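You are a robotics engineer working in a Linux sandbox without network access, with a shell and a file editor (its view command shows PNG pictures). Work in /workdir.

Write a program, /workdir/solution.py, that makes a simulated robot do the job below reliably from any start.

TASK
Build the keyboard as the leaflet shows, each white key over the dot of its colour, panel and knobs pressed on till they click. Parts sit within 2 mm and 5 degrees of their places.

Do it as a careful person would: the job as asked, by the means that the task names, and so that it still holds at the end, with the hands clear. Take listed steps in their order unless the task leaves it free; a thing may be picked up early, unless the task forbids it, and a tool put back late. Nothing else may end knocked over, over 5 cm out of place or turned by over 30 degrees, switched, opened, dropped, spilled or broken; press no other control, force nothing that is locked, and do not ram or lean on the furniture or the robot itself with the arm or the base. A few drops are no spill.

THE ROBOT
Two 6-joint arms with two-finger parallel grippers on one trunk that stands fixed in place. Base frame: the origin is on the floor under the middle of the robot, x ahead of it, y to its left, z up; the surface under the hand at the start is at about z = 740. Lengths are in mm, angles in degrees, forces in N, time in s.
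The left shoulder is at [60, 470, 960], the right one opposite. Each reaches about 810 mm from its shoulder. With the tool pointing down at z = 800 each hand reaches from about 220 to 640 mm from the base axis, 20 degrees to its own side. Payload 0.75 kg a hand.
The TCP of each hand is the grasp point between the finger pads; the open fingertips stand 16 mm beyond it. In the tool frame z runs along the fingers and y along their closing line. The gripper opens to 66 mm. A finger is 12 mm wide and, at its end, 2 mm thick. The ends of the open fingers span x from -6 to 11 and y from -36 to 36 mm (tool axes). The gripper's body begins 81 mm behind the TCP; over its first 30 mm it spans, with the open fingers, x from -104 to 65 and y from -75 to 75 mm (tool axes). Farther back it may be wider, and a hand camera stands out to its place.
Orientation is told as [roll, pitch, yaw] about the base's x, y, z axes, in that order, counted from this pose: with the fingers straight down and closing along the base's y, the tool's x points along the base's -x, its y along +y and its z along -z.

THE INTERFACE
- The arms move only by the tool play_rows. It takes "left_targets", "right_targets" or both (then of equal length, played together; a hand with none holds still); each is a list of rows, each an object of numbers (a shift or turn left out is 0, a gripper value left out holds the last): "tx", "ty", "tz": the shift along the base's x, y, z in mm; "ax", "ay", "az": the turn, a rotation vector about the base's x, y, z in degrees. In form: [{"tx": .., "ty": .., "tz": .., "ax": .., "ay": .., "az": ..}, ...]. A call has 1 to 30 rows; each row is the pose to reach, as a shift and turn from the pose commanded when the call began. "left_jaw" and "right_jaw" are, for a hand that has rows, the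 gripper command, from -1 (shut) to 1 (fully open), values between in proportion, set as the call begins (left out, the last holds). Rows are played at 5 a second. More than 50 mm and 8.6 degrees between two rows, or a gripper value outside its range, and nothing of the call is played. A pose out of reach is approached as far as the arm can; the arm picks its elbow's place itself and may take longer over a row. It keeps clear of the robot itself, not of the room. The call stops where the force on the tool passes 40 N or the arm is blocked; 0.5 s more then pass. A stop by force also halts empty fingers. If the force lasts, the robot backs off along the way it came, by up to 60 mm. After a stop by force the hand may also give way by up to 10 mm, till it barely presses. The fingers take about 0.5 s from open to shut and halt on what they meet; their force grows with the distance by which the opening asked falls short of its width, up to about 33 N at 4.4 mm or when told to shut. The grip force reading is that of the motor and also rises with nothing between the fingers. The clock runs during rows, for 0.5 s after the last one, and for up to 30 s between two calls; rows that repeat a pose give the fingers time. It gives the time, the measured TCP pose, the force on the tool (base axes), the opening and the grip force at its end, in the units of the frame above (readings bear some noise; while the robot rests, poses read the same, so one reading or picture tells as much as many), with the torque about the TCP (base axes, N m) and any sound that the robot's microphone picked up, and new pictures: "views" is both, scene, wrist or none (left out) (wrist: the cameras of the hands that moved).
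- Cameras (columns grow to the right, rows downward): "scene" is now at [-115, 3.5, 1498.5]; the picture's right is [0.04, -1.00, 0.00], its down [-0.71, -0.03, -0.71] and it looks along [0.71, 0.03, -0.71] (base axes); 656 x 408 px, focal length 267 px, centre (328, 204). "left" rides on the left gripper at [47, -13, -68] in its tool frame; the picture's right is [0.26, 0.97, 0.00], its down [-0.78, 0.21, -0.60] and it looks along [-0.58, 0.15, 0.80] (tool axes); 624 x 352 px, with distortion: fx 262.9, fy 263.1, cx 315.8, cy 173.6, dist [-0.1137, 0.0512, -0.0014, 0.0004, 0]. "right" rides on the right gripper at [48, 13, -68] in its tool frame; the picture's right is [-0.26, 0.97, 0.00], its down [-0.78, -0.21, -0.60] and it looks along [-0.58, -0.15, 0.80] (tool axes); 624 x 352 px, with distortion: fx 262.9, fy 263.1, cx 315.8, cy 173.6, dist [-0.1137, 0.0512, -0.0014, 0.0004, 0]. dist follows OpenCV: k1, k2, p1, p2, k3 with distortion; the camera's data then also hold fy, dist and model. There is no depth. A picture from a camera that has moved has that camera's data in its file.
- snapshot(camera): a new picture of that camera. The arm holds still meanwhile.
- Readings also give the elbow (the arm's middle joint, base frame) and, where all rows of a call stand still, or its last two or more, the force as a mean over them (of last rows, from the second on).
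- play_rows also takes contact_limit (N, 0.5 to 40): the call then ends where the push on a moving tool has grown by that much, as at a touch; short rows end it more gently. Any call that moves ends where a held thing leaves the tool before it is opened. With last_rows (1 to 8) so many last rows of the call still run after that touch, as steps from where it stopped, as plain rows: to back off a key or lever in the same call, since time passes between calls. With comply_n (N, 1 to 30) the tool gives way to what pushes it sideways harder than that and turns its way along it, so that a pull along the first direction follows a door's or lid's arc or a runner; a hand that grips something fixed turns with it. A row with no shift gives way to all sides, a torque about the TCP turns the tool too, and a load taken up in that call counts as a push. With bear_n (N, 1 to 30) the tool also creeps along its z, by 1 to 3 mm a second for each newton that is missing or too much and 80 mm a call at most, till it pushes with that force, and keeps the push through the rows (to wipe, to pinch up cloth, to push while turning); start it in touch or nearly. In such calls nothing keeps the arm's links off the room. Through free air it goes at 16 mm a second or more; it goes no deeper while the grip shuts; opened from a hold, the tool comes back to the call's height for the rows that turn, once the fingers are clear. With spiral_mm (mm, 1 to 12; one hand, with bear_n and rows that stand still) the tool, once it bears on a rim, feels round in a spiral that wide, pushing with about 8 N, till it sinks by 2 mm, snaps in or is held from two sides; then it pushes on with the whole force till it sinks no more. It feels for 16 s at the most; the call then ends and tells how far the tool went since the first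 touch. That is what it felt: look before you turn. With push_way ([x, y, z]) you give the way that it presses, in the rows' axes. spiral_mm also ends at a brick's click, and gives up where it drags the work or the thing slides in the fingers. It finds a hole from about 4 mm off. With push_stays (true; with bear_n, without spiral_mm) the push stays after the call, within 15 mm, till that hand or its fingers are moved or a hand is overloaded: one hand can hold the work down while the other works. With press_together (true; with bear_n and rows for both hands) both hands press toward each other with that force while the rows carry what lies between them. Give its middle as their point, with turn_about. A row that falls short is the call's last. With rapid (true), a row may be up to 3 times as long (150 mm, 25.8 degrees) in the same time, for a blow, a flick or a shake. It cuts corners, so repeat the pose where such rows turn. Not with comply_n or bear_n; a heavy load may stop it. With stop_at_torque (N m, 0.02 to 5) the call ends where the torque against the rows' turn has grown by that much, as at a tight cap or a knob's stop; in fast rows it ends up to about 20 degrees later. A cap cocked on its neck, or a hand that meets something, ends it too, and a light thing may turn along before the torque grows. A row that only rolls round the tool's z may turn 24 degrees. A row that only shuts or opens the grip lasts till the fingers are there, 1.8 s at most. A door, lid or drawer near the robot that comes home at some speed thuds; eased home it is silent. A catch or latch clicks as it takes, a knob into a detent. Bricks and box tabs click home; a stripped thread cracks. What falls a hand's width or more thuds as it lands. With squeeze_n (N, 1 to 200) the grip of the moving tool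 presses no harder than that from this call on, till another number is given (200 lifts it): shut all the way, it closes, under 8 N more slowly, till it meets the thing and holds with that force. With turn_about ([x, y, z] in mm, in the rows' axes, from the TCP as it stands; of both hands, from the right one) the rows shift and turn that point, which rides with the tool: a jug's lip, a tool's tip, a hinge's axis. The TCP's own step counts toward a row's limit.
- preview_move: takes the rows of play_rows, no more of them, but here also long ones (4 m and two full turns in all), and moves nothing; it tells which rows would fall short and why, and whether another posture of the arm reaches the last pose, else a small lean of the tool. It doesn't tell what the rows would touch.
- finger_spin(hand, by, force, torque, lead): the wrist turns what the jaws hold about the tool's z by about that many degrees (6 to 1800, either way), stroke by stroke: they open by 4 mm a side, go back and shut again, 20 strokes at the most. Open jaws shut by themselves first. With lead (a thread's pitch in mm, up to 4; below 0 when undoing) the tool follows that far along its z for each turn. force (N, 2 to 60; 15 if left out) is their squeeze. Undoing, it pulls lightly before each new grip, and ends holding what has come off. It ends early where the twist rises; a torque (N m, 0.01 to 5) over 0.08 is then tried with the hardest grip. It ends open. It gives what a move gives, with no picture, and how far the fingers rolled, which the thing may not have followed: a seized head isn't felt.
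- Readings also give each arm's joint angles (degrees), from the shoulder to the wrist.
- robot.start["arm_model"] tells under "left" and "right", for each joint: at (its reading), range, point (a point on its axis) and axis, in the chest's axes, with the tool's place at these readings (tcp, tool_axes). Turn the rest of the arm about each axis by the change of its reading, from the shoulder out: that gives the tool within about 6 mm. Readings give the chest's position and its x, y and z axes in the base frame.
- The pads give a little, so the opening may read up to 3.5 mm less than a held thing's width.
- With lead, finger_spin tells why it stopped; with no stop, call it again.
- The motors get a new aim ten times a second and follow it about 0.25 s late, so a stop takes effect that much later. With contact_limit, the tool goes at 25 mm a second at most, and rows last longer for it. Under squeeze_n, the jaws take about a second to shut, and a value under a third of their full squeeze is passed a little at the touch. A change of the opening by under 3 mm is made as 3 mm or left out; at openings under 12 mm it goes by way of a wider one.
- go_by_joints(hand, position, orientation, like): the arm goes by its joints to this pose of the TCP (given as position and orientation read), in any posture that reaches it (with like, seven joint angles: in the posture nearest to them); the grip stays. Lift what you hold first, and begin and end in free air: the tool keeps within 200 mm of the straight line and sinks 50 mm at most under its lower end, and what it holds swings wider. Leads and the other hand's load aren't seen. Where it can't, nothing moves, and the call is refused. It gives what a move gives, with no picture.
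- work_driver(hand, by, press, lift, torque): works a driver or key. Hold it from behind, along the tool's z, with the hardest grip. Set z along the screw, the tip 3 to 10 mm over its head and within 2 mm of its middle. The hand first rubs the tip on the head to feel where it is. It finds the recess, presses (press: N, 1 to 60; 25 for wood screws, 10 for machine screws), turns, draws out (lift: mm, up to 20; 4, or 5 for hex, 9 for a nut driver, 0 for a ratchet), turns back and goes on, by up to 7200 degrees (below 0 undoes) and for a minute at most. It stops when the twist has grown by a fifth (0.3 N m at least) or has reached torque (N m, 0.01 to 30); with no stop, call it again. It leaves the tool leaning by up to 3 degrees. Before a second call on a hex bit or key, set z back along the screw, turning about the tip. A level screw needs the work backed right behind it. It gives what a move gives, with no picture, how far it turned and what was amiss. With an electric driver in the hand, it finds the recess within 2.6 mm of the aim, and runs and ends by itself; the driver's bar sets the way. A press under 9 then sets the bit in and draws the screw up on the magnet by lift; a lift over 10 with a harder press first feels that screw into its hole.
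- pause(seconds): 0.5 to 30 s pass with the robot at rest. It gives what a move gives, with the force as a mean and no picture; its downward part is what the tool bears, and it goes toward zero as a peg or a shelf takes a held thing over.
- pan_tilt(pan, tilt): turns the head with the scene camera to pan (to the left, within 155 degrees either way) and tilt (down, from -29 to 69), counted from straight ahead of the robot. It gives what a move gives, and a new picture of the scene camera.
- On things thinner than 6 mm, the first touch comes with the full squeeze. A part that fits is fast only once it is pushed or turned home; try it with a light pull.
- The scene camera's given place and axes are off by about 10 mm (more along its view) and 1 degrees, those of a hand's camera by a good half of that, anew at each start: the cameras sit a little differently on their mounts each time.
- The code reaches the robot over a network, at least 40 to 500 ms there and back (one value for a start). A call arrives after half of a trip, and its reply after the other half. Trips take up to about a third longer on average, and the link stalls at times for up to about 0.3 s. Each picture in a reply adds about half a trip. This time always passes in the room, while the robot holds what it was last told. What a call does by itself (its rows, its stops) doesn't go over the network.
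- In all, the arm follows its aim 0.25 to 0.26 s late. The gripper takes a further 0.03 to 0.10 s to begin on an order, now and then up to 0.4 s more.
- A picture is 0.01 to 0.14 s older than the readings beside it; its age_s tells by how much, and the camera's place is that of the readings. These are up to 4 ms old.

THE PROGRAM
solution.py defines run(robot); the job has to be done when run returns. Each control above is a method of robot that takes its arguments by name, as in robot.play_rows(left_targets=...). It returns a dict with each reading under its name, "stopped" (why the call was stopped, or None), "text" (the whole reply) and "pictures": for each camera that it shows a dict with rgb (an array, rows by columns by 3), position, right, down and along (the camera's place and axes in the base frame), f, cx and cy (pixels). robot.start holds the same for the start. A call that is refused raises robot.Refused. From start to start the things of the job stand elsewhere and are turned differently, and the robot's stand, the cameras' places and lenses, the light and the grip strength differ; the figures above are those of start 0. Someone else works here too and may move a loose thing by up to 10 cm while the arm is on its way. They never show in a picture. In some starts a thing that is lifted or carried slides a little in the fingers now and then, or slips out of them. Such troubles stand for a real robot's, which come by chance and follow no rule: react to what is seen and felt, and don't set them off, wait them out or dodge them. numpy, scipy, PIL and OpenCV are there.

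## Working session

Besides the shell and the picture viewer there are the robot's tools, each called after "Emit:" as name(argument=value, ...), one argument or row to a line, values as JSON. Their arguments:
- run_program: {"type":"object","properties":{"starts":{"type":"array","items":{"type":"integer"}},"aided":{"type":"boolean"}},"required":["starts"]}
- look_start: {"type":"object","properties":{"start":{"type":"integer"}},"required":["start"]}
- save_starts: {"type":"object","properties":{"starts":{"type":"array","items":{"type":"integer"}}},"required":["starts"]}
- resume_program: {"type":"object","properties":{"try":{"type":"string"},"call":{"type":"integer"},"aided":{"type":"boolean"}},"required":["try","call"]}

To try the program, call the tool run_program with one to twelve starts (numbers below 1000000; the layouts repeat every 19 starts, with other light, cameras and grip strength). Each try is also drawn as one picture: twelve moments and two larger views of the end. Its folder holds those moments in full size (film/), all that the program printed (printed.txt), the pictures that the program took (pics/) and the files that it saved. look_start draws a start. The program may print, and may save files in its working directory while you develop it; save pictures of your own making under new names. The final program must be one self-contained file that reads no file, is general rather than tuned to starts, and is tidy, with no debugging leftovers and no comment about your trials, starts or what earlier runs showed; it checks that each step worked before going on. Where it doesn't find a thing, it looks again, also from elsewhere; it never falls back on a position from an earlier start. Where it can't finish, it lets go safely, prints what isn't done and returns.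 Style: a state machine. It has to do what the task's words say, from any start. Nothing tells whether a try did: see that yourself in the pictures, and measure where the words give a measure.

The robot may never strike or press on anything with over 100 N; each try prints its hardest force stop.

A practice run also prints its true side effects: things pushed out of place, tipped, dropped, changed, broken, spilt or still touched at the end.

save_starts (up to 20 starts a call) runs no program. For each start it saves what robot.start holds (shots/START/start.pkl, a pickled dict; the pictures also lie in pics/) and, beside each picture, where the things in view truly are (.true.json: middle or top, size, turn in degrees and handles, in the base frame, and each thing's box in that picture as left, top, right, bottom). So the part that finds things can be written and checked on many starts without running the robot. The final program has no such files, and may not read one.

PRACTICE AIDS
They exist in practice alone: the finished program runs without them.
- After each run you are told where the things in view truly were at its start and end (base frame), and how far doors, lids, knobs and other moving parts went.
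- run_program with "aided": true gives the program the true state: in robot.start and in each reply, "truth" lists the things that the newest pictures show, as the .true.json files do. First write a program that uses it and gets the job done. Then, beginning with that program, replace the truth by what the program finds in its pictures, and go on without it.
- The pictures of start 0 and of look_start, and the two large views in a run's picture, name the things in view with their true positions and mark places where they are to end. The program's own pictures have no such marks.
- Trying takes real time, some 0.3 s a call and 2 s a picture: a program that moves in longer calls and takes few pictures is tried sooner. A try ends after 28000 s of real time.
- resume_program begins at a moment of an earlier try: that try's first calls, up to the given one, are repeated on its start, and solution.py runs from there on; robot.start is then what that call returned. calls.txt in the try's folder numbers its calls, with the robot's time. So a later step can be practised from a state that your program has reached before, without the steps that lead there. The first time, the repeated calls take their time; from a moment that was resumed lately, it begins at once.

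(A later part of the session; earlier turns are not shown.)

```bash
cd /workdir && wc -l src/*.py && cat src/00_head.py src/10_frames.py src/20_shapes.py src/25_parts.py
```

```text
   15 src/00_head.py
   55 src/10_frames.py
   95 src/20_shapes.py
   41 src/25_parts.py
  187 src/30_views.py
  257 src/40_arm.py
   81 src/50_calibration.py
  295 src/60_finding.py
  304 src/70_planning.py
  446 src/80_builder.py
 1776 total
"""Builds the toy keyboard: contact strip, white keys, black keys, wheel, panel and knobs.

Lengths are in mm and angles in degrees. Poses are 4x4 matrices in the robot's base frame.
"""
import copy
import functools
import itertools

import cv2
import numpy as np
from scipy.optimize import least_squares
from scipy.spatial import cKDTree
from scipy.spatial.transform import Rotation


# ---------------------------------------------------------------- frames

SAME = np.eye(4)


def frame(position, axes):
    pose = np.eye(4)
    pose[:3, :3], pose[:3, 3] = axes, position
    return pose


def shift(x=0.0, y=0.0, z=0.0):
    pose = np.eye(4)
    pose[:3, 3] = x, y, z
    return pose


def turn(axis, angle):
    i, j = {'x': (1, 2), 'y': (2, 0), 'z': (0, 1)}[axis]
    pose = np.eye(4)
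    pose[i, i] = pose[j, j] = np.cos(np.radians(angle))
    pose[j, i] = np.sin(np.radians(angle))
    pose[i, j] = -pose[j, i]
    return pose


def twist(motion):
    """The pose for a shift and a rotation vector."""
    return frame(motion[:3], cv2.Rodrigues(np.radians(motion[3:6]))[0])


def untwist(pose):
    return np.r_[pose[:3, 3], Rotation.from_matrix(pose[:3, :3]).as_rotvec(degrees=True)]


def inv(pose):
    return frame(-pose[:3, :3].T @ pose[:3, 3], pose[:3, :3].T)


def apply(pose, points):
    return np.asarray(points, float) @ pose[:3, :3].T + pose[:3, 3]


def norm(vectors):
    return np.linalg.norm(vectors, axis=-1)


def heading(vector):
    return np.degrees(np.arctan2(vector[1], vector[0]))


def angle_between(a, b):
    return np.degrees(np.arccos(np.clip(np.dot(a, b) / (norm(a) * norm(b)), -1, 1)))


# ---------------------------------------------------------------- shapes

class Solid:
    """A convex prism over an anticlockwise outline, or a frustum from it up to a second one."""

    def __init__(self, outline, bottom, top, place=SAME, smooth=False, roof=None):
        n = len(outline)
        foot, roof = np.c_[outline, np.full(n, bottom)], np.c_[outline if roof is None else roof, np.full(n, top)]
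        sides = np.cross(np.roll(foot, -1, 0) - foot, roof - foot)
        self.corners = apply(place, np.r_[foot, roof])
        self.normals = np.r_[sides / norm(sides)[:, None], [[0, 0, -1], [0, 0, 1]]] @ place[:3, :3].T
        self.offsets = (self.normals @ self.corners.T).max(1)
        self.edges = []
        for i in range(n):
            j = (i + 1) % n
            self.edges += [(i, j, i, n, False), (n + i, n + j, i, n + 1, False), (j, n + j, i, j, smooth)]

    def moved(self, pose):
        other = copy.copy(self)
        other.corners, other.normals = apply(pose, self.corners), self.normals @ pose[:3, :3].T
        other.offsets = self.offsets + other.normals @ pose[:3, 3]
        return other

    def depth(self, points):
        """How far points lie inside (negative: outside)."""
        return (self.offsets - points @ self.normals.T).min(-1)

    def hides(self, points, eye):
        room = self.offsets - 0.15 - points @ self.normals.T
        rate = (eye - points) @ self.normals.T
        reach = room / np.where(np.abs(rate) < 1e-9, 1e-9, rate)
        enter = np.where(rate < 0, reach, 0).max(1)
        return np.maximum(enter, 0) < np.where(rate >= 0, reach, 1).min(1)


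def rectangle(x0, x1, y0, y1):
    return [(x0, y0), (x1, y0), (x1, y1), (x0, y1)]


def box(x0, x1, y0, y1, z0, z1):
    return Solid(rectangle(x0, x1, y0, y1), z0, z1)


def circle(x, y, radius, count):
    angles = np.arange(count) * 2 * np.pi / count
    return np.c_[x + radius * np.cos(angles), y + radius * np.sin(angles)]


def cylinder(x, y, radius, z0, z1, place=SAME, count=24):
    return Solid(circle(x, y, radius * (1 + 3.3 / count ** 2), count), z0, z1, place, smooth=True)


def ring(x, y, z, radius, facing=1):
    """Edge samples of a flat round mark: point, tangent, the two faces' normals, smoothness."""
    flat = circle(0, 0, 1, 16 if radius > 4 else 10)
    return [np.r_[x + radius * c, y + radius * s, z, -s * facing, c * facing, 0, 0, 0, facing, 0, 0, facing, 0] for c, s in flat]


class Shape:
    """A union of solids with samples along its creases. Tone: 1 for white, -1 for black, else 0."""

    def __init__(self, solids, marks=(), tone=0, step=3.0):
        self.solids, self.tone = solids, tone
        rows = []
        for solid in solids:
            for i, j, first, second, smooth in solid.edges:
                a, b = solid.corners[i], solid.corners[j]
                count = max(1, round(norm(b - a) / step))
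                rest = np.r_[(b - a) / norm(b - a), solid.normals[first], solid.normals[second], smooth]
                rows += [np.r_[a + (b - a) * (k + 0.5) / count, rest] for k in range(count)]
        rows = np.array(rows)
        covered = [self.depth(rows[:, :3] + 0.1 * sign * (rows[:, 6:9] - rows[:, 9:12]) * (1 - rows[:, 12:])) > 0
                   for sign in (1, -1)]
        buried = self.depth(rows[:, :3] + 0.1 * (rows[:, 6:9] + rows[:, 9:12])) > 0
        rows = rows[~buried & ((covered[0] == covered[1]) | (rows[:, 12] > 0))]
        self.samples = np.array(list(rows) + [row for mark in marks for row in mark])
        self.corners = np.concatenate([solid.corners for solid in solids])
        self.low, self.high = self.corners.min(0), self.corners.max(0)
        self.middle = (self.low + self.high) / 2

    def moved(self, pose):
        other = copy.copy(self)
        other.solids, other.corners = [solid.moved(pose) for solid in self.solids], apply(pose, self.corners)
        ways = self.samples[:, 3:12].reshape(-1, 3, 3) @ pose[:3, :3].T
        other.middle = apply(pose, self.middle)
        other.samples = np.c_[apply(pose, self.samples[:, :3]), ways.reshape(-1, 9), self.samples[:, 12]]
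        return other

    def depth(self, points):
        return np.max([solid.depth(points) for solid in self.solids], 0)

    def hides(self, points, eye):
        return np.any([solid.hides(points, eye) for solid in self.solids], 0)


# ---------------------------------------------------------------- the kit
# The case's frame lies on its floor in the middle of the row of dots, x to the back, y to the left.
# Each part's frame has the same axes when the part is in its place.

TABLE_Z = 740.0
MAT_Z = 749.0
MAT_LEVEL = -10.5
RAIL_Z = 9.6
PIN_Z = 21.9
DECK_Z = 27.1
FRONT_PINS = [(3.5 - i) * 23.5 for i in range(8)]
REAR_PINS = [86.95, 58.75, 30.55, 16.79, -10.07, -36.93, -63.79, -82.25]
BLACK_PINS = [72.85, 44.65, 3.36, -23.5, -50.36]
SHAFTS = [60.0, 0.0, -60.0]

CASE_WALLS = [box(-20.5, -15.7, -102.7, 148.8, 0, 11.4), box(-15.7, 148.7, -102.7, -95.8, 0, 27.1),
              box(-15.7, 84.1, 143.5, 148.8, 0, 15.0), box(-15.7, 84.1, 95.7, 101.7, 0, 23.3),
              box(84.1, 148.7, 95.7, 148.8, 0, 27.1), box(113.4, 148.7, -95.8, 95.7, 0, DECK_Z)]
CASE_BASE = box(-20.5, 148.7, -102.7, 148.8, -10.5, 0)
CASE = Shape([CASE_BASE] + CASE_WALLS
             + [box(x - 3.9, x + 3.9, -93.9, 93.9, 0, RAIL_Z) for x in (20, 44, 102)]
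             + [box(x0, x1, y - 2.5, y + 2.5, 0, 28.5) for x0, x1 in ((21.5, 28.2), (39.2, 45.9)) for y in (111.3, 133.3)]
             + [cylinder(128, y, radius, DECK_Z, top, count=12) for y in SHAFTS for radius, top in ((4.5, 35), (3, 47.3))],
             [ring(0, y, 0, 7.4) for y in FRONT_PINS], step=4.0)
CASE_HULL = Shape([box(-20.5, 148.7, -102.7, 148.8, -10.5, 11.4), box(-15.7, 148.7, -102.7, 101.7, 11.4, DECK_Z),
                   box(20, 148.7, 101.7, 148.8, 11.4, DECK_Z)], step=50)
CASE_LAYERS = [(Shape([CASE_BASE]), -1), (Shape(CASE_WALLS), 1)]


def white_key(offset, tail):
    return Shape([box(-34, 13.7, -11, 11, 0, 15.7), box(13.7, 91, offset - tail / 2, offset + tail / 2, 0, 15.7)],
                 [ring(-18.1, 0, 15.7, 7.45), ring(0, 0, 0, 1.9, -1), ring(82, offset, 0, 1.9, -1)], tone=1)


WHITE_KEYS = [white_key(rear - front, tail) for front, rear, tail in zip(FRONT_PINS, REAR_PINS, [12.6] * 3 + [11.95] * 4 + [22])]
BLACK_KEY = Shape([box(-9, 67, -5.9, 5.9, 0, 15.8),
                   Solid(rectangle(-8.8, 44.7, -5.75, 5.75), 15.8, 26.8, roof=rectangle(-3.1, 44.7, -5.3, 5.3))], step=2.0)
STRIP = Shape([box(-6.9, 6.9, -92, 92, 0, 5.9)], [ring(0, y, 5.9, 2.2) for y in (-86, 86)])
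PANEL = Shape([box(-36.7, 17.3, -93.4, 93.4, 0, 7.7)], [ring(0, y, 7.7, 4.9) for y in SHAFTS], tone=1)
KNOB = Shape([cylinder(0, 0, 9.6, 0, 15.6)], [ring(0, 0, 16.4, 7.2)], tone=-1, step=2.0)
WHEEL = Shape([cylinder(0, 0, 19.8, -6.7, 6.7, turn('x', 90), 32), cylinder(0, 0, 3, -14, 14, turn('x', 90), 12)], tone=-1)
```

```bash
cd /workdir && cat src/30_views.py src/40_arm.py
```

```text
# ---------------------------------------------------------------- pictures and model fitting

GLARE, GLARE_SPREAD = 0.2, 0.5


class View:
    """An undistorted picture, its camera's pose and the pixels that the fingers leave free."""

    def __init__(self, picture, pose):
        self.pose, self.f = pose, picture['f']
        rgb = picture['rgb'].astype(np.float32)
        height, width = rgb.shape[:2]
        self.centre = np.array([picture['cx'], picture['cy']], float)
        self.free = np.ones((height, width), np.uint8)
        if 'dist' in picture:
            lens = np.array([[self.f, 0, picture['cx']], [0, picture['fy'], picture['cy']], [0, 0, 1]])
            self.centre += (20, 12)
            plain = np.array([[self.f, 0, self.centre[0]], [0, self.f, self.centre[1]], [0, 0, 1]])
            maps = cv2.initUndistortRectifyMap(lens, np.array(picture['dist'], float), None, plain,
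                                               (width + 40, height + 24), cv2.CV_32FC1)
            rgb = cv2.remap(rgb, *maps, cv2.INTER_CUBIC, borderMode=cv2.BORDER_REPLICATE)
            self.free = cv2.remap(self.free, *maps, cv2.INTER_NEAREST)
        self.rgb = rgb
        self.free = cv2.erode(self.free, np.ones((5, 5), np.uint8), borderValue=0)
        self.inside = self.free.copy()

    def project(self, points):
        local = apply(inv(self.pose), points)
        return self.f * local[..., :2] / np.maximum(local[..., 2:], 4.0) + self.centre

    def ground(self, pixels, height):
        """Where the rays through these pixels meet a level plane."""
        pixels = np.asarray(pixels, float)
        rays = ((pixels - self.centre) / self.f) @ self.pose[:3, :2].T + self.pose[:3, 2]
        return self.pose[:3, 3] + rays * (height - self.pose[2, 3]) / np.minimum(rays[..., 2:], -0.05)

    def is_free(self, pixels):
        column, row = np.round(pixels).astype(int).T
        return self.free[np.clip(row, 0, len(self.free) - 1), np.clip(column, 0, self.free.shape[1] - 1)] > 0

    def colours(self, pixels):
        pixels = pixels.astype(np.float32)
        return cv2.remap(self.rgb, pixels[..., 0], pixels[..., 1], cv2.INTER_CUBIC, borderMode=cv2.BORDER_REPLICATE)

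    def paint(self, canvas, shape, pose, value=1, origin=(0, 0), top_only=False):
        for solid in shape.solids:
            corners = solid.corners
            if top_only:
                face = np.argmax(solid.normals @ pose[2, :3])
                corners = corners[corners @ solid.normals[face] > solid.offsets[face] - 0.1]
            fill_hull(canvas, self.project(apply(pose, corners)) - origin, value)
        return canvas

    def visible(self, shape, pose, blockers=()):
        """The shape's edge samples in sight, and for each the way in space toward its brighter side."""
        eye = apply(inv(pose), self.pose[:3, 3])
        rows = shape.samples
        pixels = self.project(apply(pose, rows[:, :3]))
        rays = eye - rows[:, :3]
        rays /= norm(rays)[:, None]
        facing = np.stack([(rows[:, 6:9] * rays).sum(1), (rows[:, 9:12] * rays).sum(1)], 1)
        outline = facing.min(1) <= 0
        keep = np.where(rows[:, 12] > 0, outline & (facing.max(1) > 0), facing.max(1) > 0.12)
        keep &= self.is_free(pixels) & (np.abs((rows[:, 3:6] * rays).sum(1)) < 0.97)
        rows, facing, outline = rows[keep], facing[keep], outline[keep]
        keep = np.ones(len(rows), bool)
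        for other, other_pose in [(shape, pose), *blockers]:
            into = inv(other_pose) @ pose
            if other.solids and len(rows):
                keep &= ~other.hides(apply(into, rows[:, :3]), apply(into, eye))
        rows, facing, outline = rows[keep], facing[keep], outline[keep]
        first, second = rows[:, 6:9], rows[:, 9:12]
        brighter = np.zeros((len(rows), 3))
        if shape.tone < 0:
            brighter = (first + second) * (outline | (facing.min(1) < 0.12))[:, None]
        elif shape.tone > 0:
            up = pose[2, :3]
            for top, side, seen in ((first, second, facing[:, 0]), (second, first, facing[:, 1])):
                brighter -= side * ((top @ up > 0.8) & (side @ up < 0.5) & (seen > 0))[:, None]
        marks = (first == second).all(1)
        brighter[marks] = shape.tone * np.cross(rows[:, 3:6], first)[marks]
        return rows[:, :3], rows[:, 3:6], brighter

    def edges(self, shape, pose, window, blockers=()):
        """Looks for the shape's edges within a window: points, pixels found, normals, and weights with polarities."""
        points, tangents, brighter = self.visible(shape, pose, blockers)
        if not len(points):
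            return points, np.zeros((0, 2)), np.zeros((0, 2)), np.zeros(0)
        pixels = self.project(apply(pose, points))
        along = self.project(apply(pose, points + 0.2 * tangents)) - pixels
        along /= norm(along)[:, None] + 1e-9
        across = along[:, ::-1] * (-1, 1)
        polarity = np.sign(((self.project(apply(pose, points + 0.2 * brighter)) - pixels) * across).sum(1))
        polarity *= norm(brighter) > 0
        steps = np.arange(-window - 1.5, window + 1.51, 0.5)
        track = pixels[:, None] + steps[:, None] * across[:, None]
        profile = sum(self.colours(track + k * along[:, None]) for k in (-1, 0, 1)) / 3
        slope, light_slope = (np.where(polarity[:, None] == 0, norm(change), polarity[:, None] * change.sum(2) / 3 ** 0.5)
                              for change in (level[:, 2:] - level[:, :-2] for level in (profile, profile ** 2)))
        steps, index = steps[1:-1], np.arange(len(points))
        peak = slope[:, 2:-2] * (slope[:, 2:-2] >= np.maximum(slope[:, 1:-3], slope[:, 3:-1]))
        best = np.argmax(peak * np.exp(-0.5 * (steps[2:-2] / window) ** 2), 1)
        weight = np.clip((peak[index, best] - 5) / 15, 0, 1)
        best += 1 + np.argmax([light_slope[index, best + k] for k in (1, 2, 3)], 0)
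        before, top, after = (light_slope[index, best + k] for k in (-1, 0, 1))
        offset = steps[best] + np.clip(0.25 * (before - after) / np.minimum(before - 2 * top + after, -1e-6), -0.4, 0.4)
        worth = np.where((polarity == 0) & (shape.tone != 0), 0.3, 1)
        return points, pixels + (offset + GLARE * polarity)[:, None] * across, across, np.c_[weight * worth, worth, polarity]


def fill_hull(canvas, pixels, value):
    hull = cv2.convexHull(np.round(np.clip(pixels, -3e3, 3e3) * 16).astype(np.int32))
    cv2.fillConvexPoly(canvas, hull, value, cv2.LINE_8, 4)


class Fit:
    """A shape's pose fitted to the edges in some views, held loosely to a guess.

    Each sight is (view, shape, blockers). `spread` gives the guess's uncertainty in the shape's own frame.
    `share` is the part of the expected edges that was found in place and `count` their number; `ends` is
    that part among the edges that fix the shape lengthwise or sideways, whichever is less.
    """

    def __init__(self, sights, guess, spread, windows=(6, 4, 2.5, 2), start=None):
        self.pose = guess if start is None else start
        self.share, self.count, self.ends, self.information = 0.0, 0, 0.0, np.zeros((7, 7))
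        hold, self.glare = 1 / np.r_[spread, GLARE_SPREAD] ** 2, 0.0
        for window in windows:
            found = [(view, *view.edges(shape, self.pose, window, blockers)) for view, shape, blockers in sights]
            found = [item for item in found if len(item[1])]
            if not found:
                return
            weight, worth, polarity = np.concatenate([item[4] for item in found]).T
            for _ in range(4):
                error, slopes = (np.concatenate(part) for part in zip(*(self.misfit(*item[:4]) for item in found)))
                error, slopes = error - self.glare * polarity, np.c_[slopes, -polarity]
                trust = weight / (1 + (3 * error / window) ** 2) * 16 / window ** 2
                self.information = slopes.T @ (slopes * trust[:, None])
                pull = slopes.T @ (trust * error) + hold * np.r_[untwist(inv(guess) @ self.pose), self.glare]
                step = np.linalg.solve(self.information + np.diag(hold), pull)
                self.pose, self.glare = self.pose @ twist(-step), self.glare - step[6]
        weight = weight * np.exp(-0.5 * (error / 0.7) ** 2)
        bearing = slopes[:, :2] ** 2 / (slopes[:, :3] ** 2).sum(1, keepdims=True)
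        self.count = weight.sum()
        self.share, self.ends = self.count / worth.sum(), (weight @ bearing / (worth @ bearing + 0.5)).min()

    @property
    def merit(self):
        return self.share * (self.ends + 0.5) * self.count ** 0.3

    def misfit(self, view, points, pixels, across):
        into = inv(view.pose) @ self.pose
        local = apply(into, points)
        depth = np.maximum(local[:, 2:], 4.0)
        flat = local[:, :2] / depth
        error = ((view.f * flat + view.centre - pixels) * across).sum(1)
        slope = (view.f / depth * np.c_[across, -(across * flat).sum(1)]) @ into[:3, :3]
        return error, np.c_[slope, np.radians(np.cross(points, slope))]


def match(view, evidence, layers, poses, reach, margin=2, top_only=False):
    """Slides each pose's painted outline over a map of evidence: (score, moved pose), the best first."""
    results, shape = [], layers[0][0]
    for pose in poses:
        pixels = view.project(apply(pose, shape.corners))
        low, high = np.floor(pixels.min(0)).astype(int) - margin, np.ceil(pixels.max(0)).astype(int) + margin
        if (high - low).max() > 900:
            continue
        stamp = np.zeros((high - low)[::-1], np.float32)
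        for layer, value in layers:
            view.paint(stamp, layer, pose, value, low, top_only)
        window = cv2.warpAffine(evidence, np.float32([[1, 0, reach - low[0]], [0, 1, reach - low[1]]]),
                                tuple(int(n) for n in high - low + 2 * reach), flags=cv2.INTER_NEAREST)
        _, score, _, place = cv2.minMaxLoc(cv2.matchTemplate(window, stamp, cv2.TM_CCORR))
        middle = apply(pose, shape.middle)
        moved = view.ground(view.project(middle) + np.array(place) - reach, middle[2])
        results.append((score, shift(*(moved - middle)) @ pose))
    return sorted(results, key=lambda result: -result[0])


def best_fit(sights, guess, spread, scatter, tries, windows=(5, 3, 2, 2)):
    """The best of several fits that begin scattered about the guess."""
    random, middle = np.random.default_rng(0), shift(*sights[0][1].middle)
    starts = [guess @ middle @ twist(random.normal(size=6) * scatter * bool(k)) @ inv(middle) for k in range(tries)]
    return max((Fit(sights, guess, spread, windows, start) for start in starts), key=lambda fit: fit.merit)


# ---------------------------------------------------------------- the arms

UPPER_ARM, FOREARM, WRIST_TO_TCP = (60.0, 300.0), 300.0, 199.7
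JOINT_LOW = np.array([-150.0, -60.0, 26.0, -160.0, 12.0, -168.0])
JOINT_HIGH = np.array([150.0, 68.5, 165.0, 160.0, 120.0, 168.0])
HALF_SLACK = np.array([0.13, 0.83, 0.35, 0.11, 0.18, 0.17])
RUN_UP = np.array([0.15, 0.45, 0.3, 0.3, 0.3, 0.4])
EASY_ROOM = np.array([10.0, 10.0, 25.0, 15.0, 15.0, 12.0])
STIFFNESS = np.radians([43.0, 265.0, 227.0, 10.4, 37.0, 10.4]) * 1000
PARKED = np.array([-15.0, 5, 105, 0, 65, -80])
DOWN = turn('y', 180)
DOWNWARD = np.array([0.0, 0.0, -1.0])
TIP = (4.25, 0.0, 16.1)
OPEN = 66.0

MOUNTS = {side: frame((47.6, 12.55 * s, -68.15), Rotation.from_matrix(
    [[-0.256 * s, -0.7757, -0.5769], [0.9667, -0.2055 * s, -0.1528 * s], [0, -0.5968, 0.8024]]).as_matrix())
    for side, s in (('left', -1), ('right', 1))}

# One finger in the tool's frame, y counted from its inner face: its straight edges, and two hulls.
FINGER_EDGES = [((8.8, 2.73, 14.69), (17.31, 19.73, -24.57), 30), ((7.2, -0.08, 16.2), (1.4, -0.13, 16.13), 6),
                ((-1.24, 0.05, 14.28), (-19.61, 5.18, -35.83), 30)]
FINGER_HULLS = [np.array([(9.1, 0, 16.2), (9.1, 2.1, 16.2), (-0.6, 0, 16.1), (-0.6, 2.1, 16.1), (19.4, 24.2, -34.8),
                          (22.4, 6.6, -34.8), (-30.3, 8.2, -65), (-30.3, 25, -65)]),
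                np.array([(x, y, z) for y in (6.9, 26.2) for x, z in
                          [*circle(15.7, -50.7, 13.2, 16), (-20, -55), (15.7, -78), (18.5, -33)]])]


BODY = np.array([(x, y, -81) for x in np.linspace(-30, 30, 6) for y in np.linspace(-75, 75, 14)]
                + [(x, y, z) for x, z in ((-42, -81), (-54, -81), (-66, -81), (-78, -85), (-91, -90), (-104, -95),
                                          (-104, -108), (-104, -121), (-104, -135)) for y in np.linspace(-33, 33, 7)]
                + [(x, y, z) for x, z in ((40, -72), (48, -65), (57, -59), (66, -68), (66, -80)) for y in np.linspace(-26, 26, 6)])
FINGER = np.concatenate([np.linspace(FINGER_HULLS[0][i], FINGER_HULLS[0][j], n) for i, j, n in
                         ((0, 2, 4), (1, 3, 4), (0, 5, 14), (1, 4, 14), (2, 6, 22), (3, 7, 22))])
TRAVEL_Z = 828.0


def both_fingers(points, width):
    points = points + (0, width / 2, 0)
    return points, points * (1, -1, 1)


def hand_points(width):
    return np.concatenate([BODY, *both_fingers(FINGER, width)])


class FingerOutline:
    """The fingers' straight edges at one opening, in the form that `Fit` takes."""
    solids, tone = (), 0

    def __init__(self, width):
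        self.samples = np.array([np.r_[point, (line[1] - line[0]) / norm(line[1] - line[0]), 0, 0, -1, 0, 0, -1, 0]
                                 for edge in FINGER_EDGES
                                 for line in both_fingers(np.linspace(*edge), width) for point in line])


def hand_axes(yaw, lean):
    """Fingers down, turned by yaw; a lean brings the camera on top."""
    return turn('z', yaw) @ turn('y', lean) @ DOWN


class Blocked(Exception):
    """A move was stopped or could not be made."""


class Arm:
    """One arm with its calibration, driven in joint space with the joints' slack made up for."""

    def __init__(self, robot, side):
        self.robot, self.side = robot, side
        self.sign = -1 if side == 'left' else 1
        self.shoulder = np.array([60.0, -470.0 * self.sign, 960.0])
        self.offsets, self.seat, self.mount = np.zeros(6), SAME, MOUNTS[side]
        self.trim, self.way = np.zeros(6), np.ones(6)
        self.load = None
        self.read(robot.start)
        self.meant, self.aim = self.joints, self.forward(self.joints + self.sag(self.joints))

    def forward(self, q):
        s = self.sign
        return (shift(*self.shoulder) @ turn('z', s * q[0]) @ turn('y', q[1]) @ shift(UPPER_ARM[0], 0, UPPER_ARM[1])
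                @ turn('y', q[2]) @ shift(z=FOREARM) @ turn('z', s * q[3]) @ turn('y', q[4]) @ turn('z', s * q[5])
                @ shift(z=WRIST_TO_TCP))

    def inverse(self, pose):
        """The joints' angles for a pose or a stack of poses."""
        x, y, z = np.moveaxis(pose[..., :3, 3] - pose[..., :3, 2] * WRIST_TO_TCP - self.shoulder, -1, 0)
        upper, crook, swing = np.hypot(*UPPER_ARM), np.arctan2(*UPPER_ARM), np.arctan2(y, x)
        bend = np.arccos(np.clip((x * x + y * y + z * z - upper ** 2 - FOREARM ** 2) / (2 * upper * FOREARM), -1, 1))
        lift = np.arctan2(np.hypot(x, y), z) - np.arctan2(FOREARM * np.sin(bend), upper + FOREARM * np.cos(bend))
        rows = np.moveaxis(pose[..., :3, :3], (-2, -1), (0, 1))
        ahead, side = np.cos(swing) * rows[0] + np.sin(swing) * rows[1], np.cos(swing) * rows[1] - np.sin(swing) * rows[0]
        under = np.cos(lift + bend) * ahead - np.sin(lift + bend) * rows[2]
        along = np.sin(lift + bend) * ahead + np.cos(lift + bend) * rows[2]
        return np.degrees(np.stack([self.sign * swing, lift - crook, bend + crook, self.sign * np.arctan2(side[2], under[2]),
                                    np.arccos(np.clip(along[2], -1, 1)), self.sign * np.arctan2(along[1], -along[0])], -1))

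    def sag(self, q):
        """What gravity asks of the command beyond the joints' angles."""
        return np.array([0, -0.94 * np.sin(np.radians(q[1])) - 0.97, -0.53 * np.sin(np.radians(q[1] + q[2])), 0, 0.08, 0])

    def read(self, reply):
        self.reply = reply
        axes = Rotation.from_euler('xyz', reply[self.side + '_orientation'], degrees=True).as_matrix()
        self.reading = frame(reply[self.side + '_position'], axes @ DOWN[:3, :3])
        self.joints = self.inverse(self.reading)
        self.width = reply[self.side + '_width']

    def tool_at(self, q):
        return self.forward(q + self.offsets) @ self.seat

    @property
    def tool(self):
        return self.tool_at(self.joints)

    def solve(self, tool):
        return self.inverse(tool @ inv(self.seat)) - self.offsets

    def strain(self, tools, rise=70.0):
        """How near poses, and the same poses raised, bring the joints to their limits; infinite beyond them."""
        q = np.stack([self.solve(tools), self.solve(shift(z=rise) @ tools)])
        room = np.minimum(q - JOINT_LOW, JOINT_HIGH - q).min(0)
        return np.where(room.min(-1) > 0, (np.clip(1 - room / EASY_ROOM, 0, 1) ** 2).sum(-1), np.inf)

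    def view(self):
        """The hand camera's picture of the last reply, or a new one."""
        if self.side not in self.reply.get('pictures', ()):
            self.play([self.aim], views='wrist')
        view = View(self.reply['pictures'][self.side], self.tool @ self.mount)
        view.joints, view.width = self.joints, self.width
        self.mask_fingers(view)
        return view

    def mask_fingers(self, view):
        fingers = np.zeros_like(view.free)
        for hull in FINGER_HULLS:
            for points in both_fingers(hull, self.width):
                fill_hull(fingers, view.project(apply(self.tool, points)), 1)
        view.free[cv2.dilate(fingers, np.ones((9, 9), np.uint8)) > 0] = 0

    def heard(self, sound):
        return sound in self.reply['text'].lower()

    def play(self, aims, width=None, **options):
        """Plays commanded poses as rows, with more rows between those that lie far apart."""
        rows, last = [], self.aim
        for aim in aims:
            step = untwist(inv(last) @ aim)
            count = int(max(norm(step[:3]) / 48, norm(step[3:]) / 8.3)) + 1
            rows += [last @ twist(step * (k + 1) / count) for k in range(count)]
            last = aim
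        if width is not None:
            options[self.side + '_jaw'] = float(np.clip(width / OPEN * 2 - 1, -1, 1))
        views = options.pop('views', 'none')
        while rows:
            chunk, rows = rows[:30], rows[30:]
            moves = [np.r_[row[:3, 3] - self.aim[:3, 3], untwist(row @ inv(self.aim))[3:]] for row in chunk]
            options[self.side + '_targets'] = [dict(zip(('tx', 'ty', 'tz', 'ax', 'ay', 'az'), move.tolist())) for move in moves]
            self.read(self.robot.play_rows(views='none' if rows else views, **options))
            self.aim = chunk[-1]
            if self.reply['stopped'] or 'out of reach' in self.reply['text']:
                self.aim = self.forward(self.joints + self.sag(self.joints))
                raise Blocked(self.reply['stopped'] or 'out of reach')

    def command(self, q, way):
        slack = HALF_SLACK + (0, 0.59 * np.sin(np.radians(max(q[1], 0))), 0, 0, 0, 0)
        return self.forward(q + self.sag(q) + self.trim + slack * way)

    def follow(self, path, then=(), way=None, rest=1, learn=0.5, **options):
        """Leads the joints along a path, taking up each joint's slack where it turns round.

        The angles in `then` follow with the slack taken up in the given way.
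        """
        last, aims = self.joints, []
        for q in path:
            moving = np.abs(q - last) > 0.015
            self.way = np.where(moving, np.sign(q - last), self.way)
            aims.append(self.command(q, self.way))
            last = np.where(moving, q, last)
        for last in then:
            self.way = way
            aims.append(self.command(last, way))
        self.play(aims + aims[-1:] * rest, **options)
        self.meant, self.trim = last, self.trim + learn * (last - self.joints)

    def poise(self, tool, down=DOWNWARD, lead=(), **options):
        """Comes to rest just short of a pose, with every joint's slack taken up as for a descent through it."""
        q = self.solve(tool)
        rate = self.solve(shift(*down) @ tool) - q
        way = np.where(rate >= 0, 1.0, -1.0)
        step = 4 * rate + way * RUN_UP
        for _ in range(4):
            self.follow([*lead, *[q - 2 * step] * 3], [q - 1.5 * step, q - step], way, 2, 0.8, **options)
            lead, beyond = (), self.joints - q
            foreseen = self.tool_at(q + np.where(beyond * way > 0, beyond, 0.2 * (beyond + step)))
            if norm(apply(foreseen, TIP) - apply(tool, TIP)) < 0.9:
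                break

    def sink(self, tool, drop, down=DOWNWARD, **options):
        """Goes on from being poised, through the pose and by `drop` beyond it, without turning a joint round."""
        below = [self.solve(shift(*depth * down) @ tool) for depth in np.linspace(0, drop, int(drop / 3.5) + 2)]
        self.follow([], [*np.linspace(self.meant, below[0], 4)[1:3], *below], self.way, 2, 0, **options)

    def press(self, tool, force, **options):
        """Bears straight down at the fingertips, asking of each joint what makes it give its share of the force."""
        q = self.solve(tool)
        levers = np.array([apply(self.tool_at(q + step), TIP)[2] - apply(tool, TIP)[2] for step in 0.1 * np.eye(6)]) / np.radians(0.1)
        give = -force * levers / STIFFNESS
        way = np.where(np.abs(levers) > 15, np.sign(give), self.way)
        self.follow([], [q + give * 0.7, q + give], way, 3, 0, **options)

    def straight(self, start, goal, step):
        motion = untwist(inv(start) @ goal)
        count = int(max(norm(motion[:3]) / step, norm(motion[3:]) * 5 / step)) + 1
        return [self.solve(start @ twist(motion * (k + 1) / count)) for k in range(count)]

    def line(self, tool, step=12.0, **options):
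        """Moves the tool straight to a pose."""
        self.follow(self.straight(self.tool, tool, step), **options)

    def lifted(self, tool):
        """The pose, raised till the hand and its load are at travelling height."""
        points = hand_points(OPEN)
        if self.load is not None:
            points = np.r_[points, apply(self.load.held, self.load.shape.corners)]
        return shift(z=max(0.0, TRAVEL_Z - apply(tool, points)[:, 2].min())) @ tool

    def route(self, tool):
        """The path up to travelling height, across by the joints, and down to a pose."""
        here = self.tool
        up, over = self.lifted(here), self.lifted(tool)
        start, goal = self.solve(up), self.solve(over)
        poses = [self.tool_at(start + (goal - start) * t) for t in np.linspace(0, 1, 9)]
        steps = np.array([untwist(inv(a) @ b) for a, b in zip(poses, poses[1:])])
        count = int(8 * max(norm(steps[:, :3]).max() / 42, norm(steps[:, 3:]).max() / 7.5)) + 1
        path = self.straight(here, up, 20.0) if up[2, 3] > here[2, 3] + 1 else []
        for t in np.r_[0.4, np.arange(1, count + 1) + 0.1, count + 0.7, count + 1] / (count + 1):
            path.append(self.solve(self.lifted(self.tool_at(start + (goal - start) * t))))
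        return path + (self.straight(over, tool, 15.0) if over[2, 3] > tool[2, 3] + 1 else [])

    def travel(self, tool, **options):
        self.follow(self.route(tool), **options)

    def park(self):
        if np.abs(self.joints - PARKED).max() > 5:
            self.travel(self.tool_at(PARKED))

    def grip(self, width, rows=2, **options):
        self.play([self.aim] * rows, width=width, **options)

    def looking(self, target, distance, axes):
        """The tool's poses that show a point in the clear part of the picture, and the camera's rays to it."""
        rays = (axes @ self.mount)[..., :3, :3] @ (0, -0.17, 0.985)
        tools = axes.copy()
        tools[..., :3, 3] = target - distance * rays - axes[..., :3, :3] @ self.mount[:3, 3]
        return tools, rays
```

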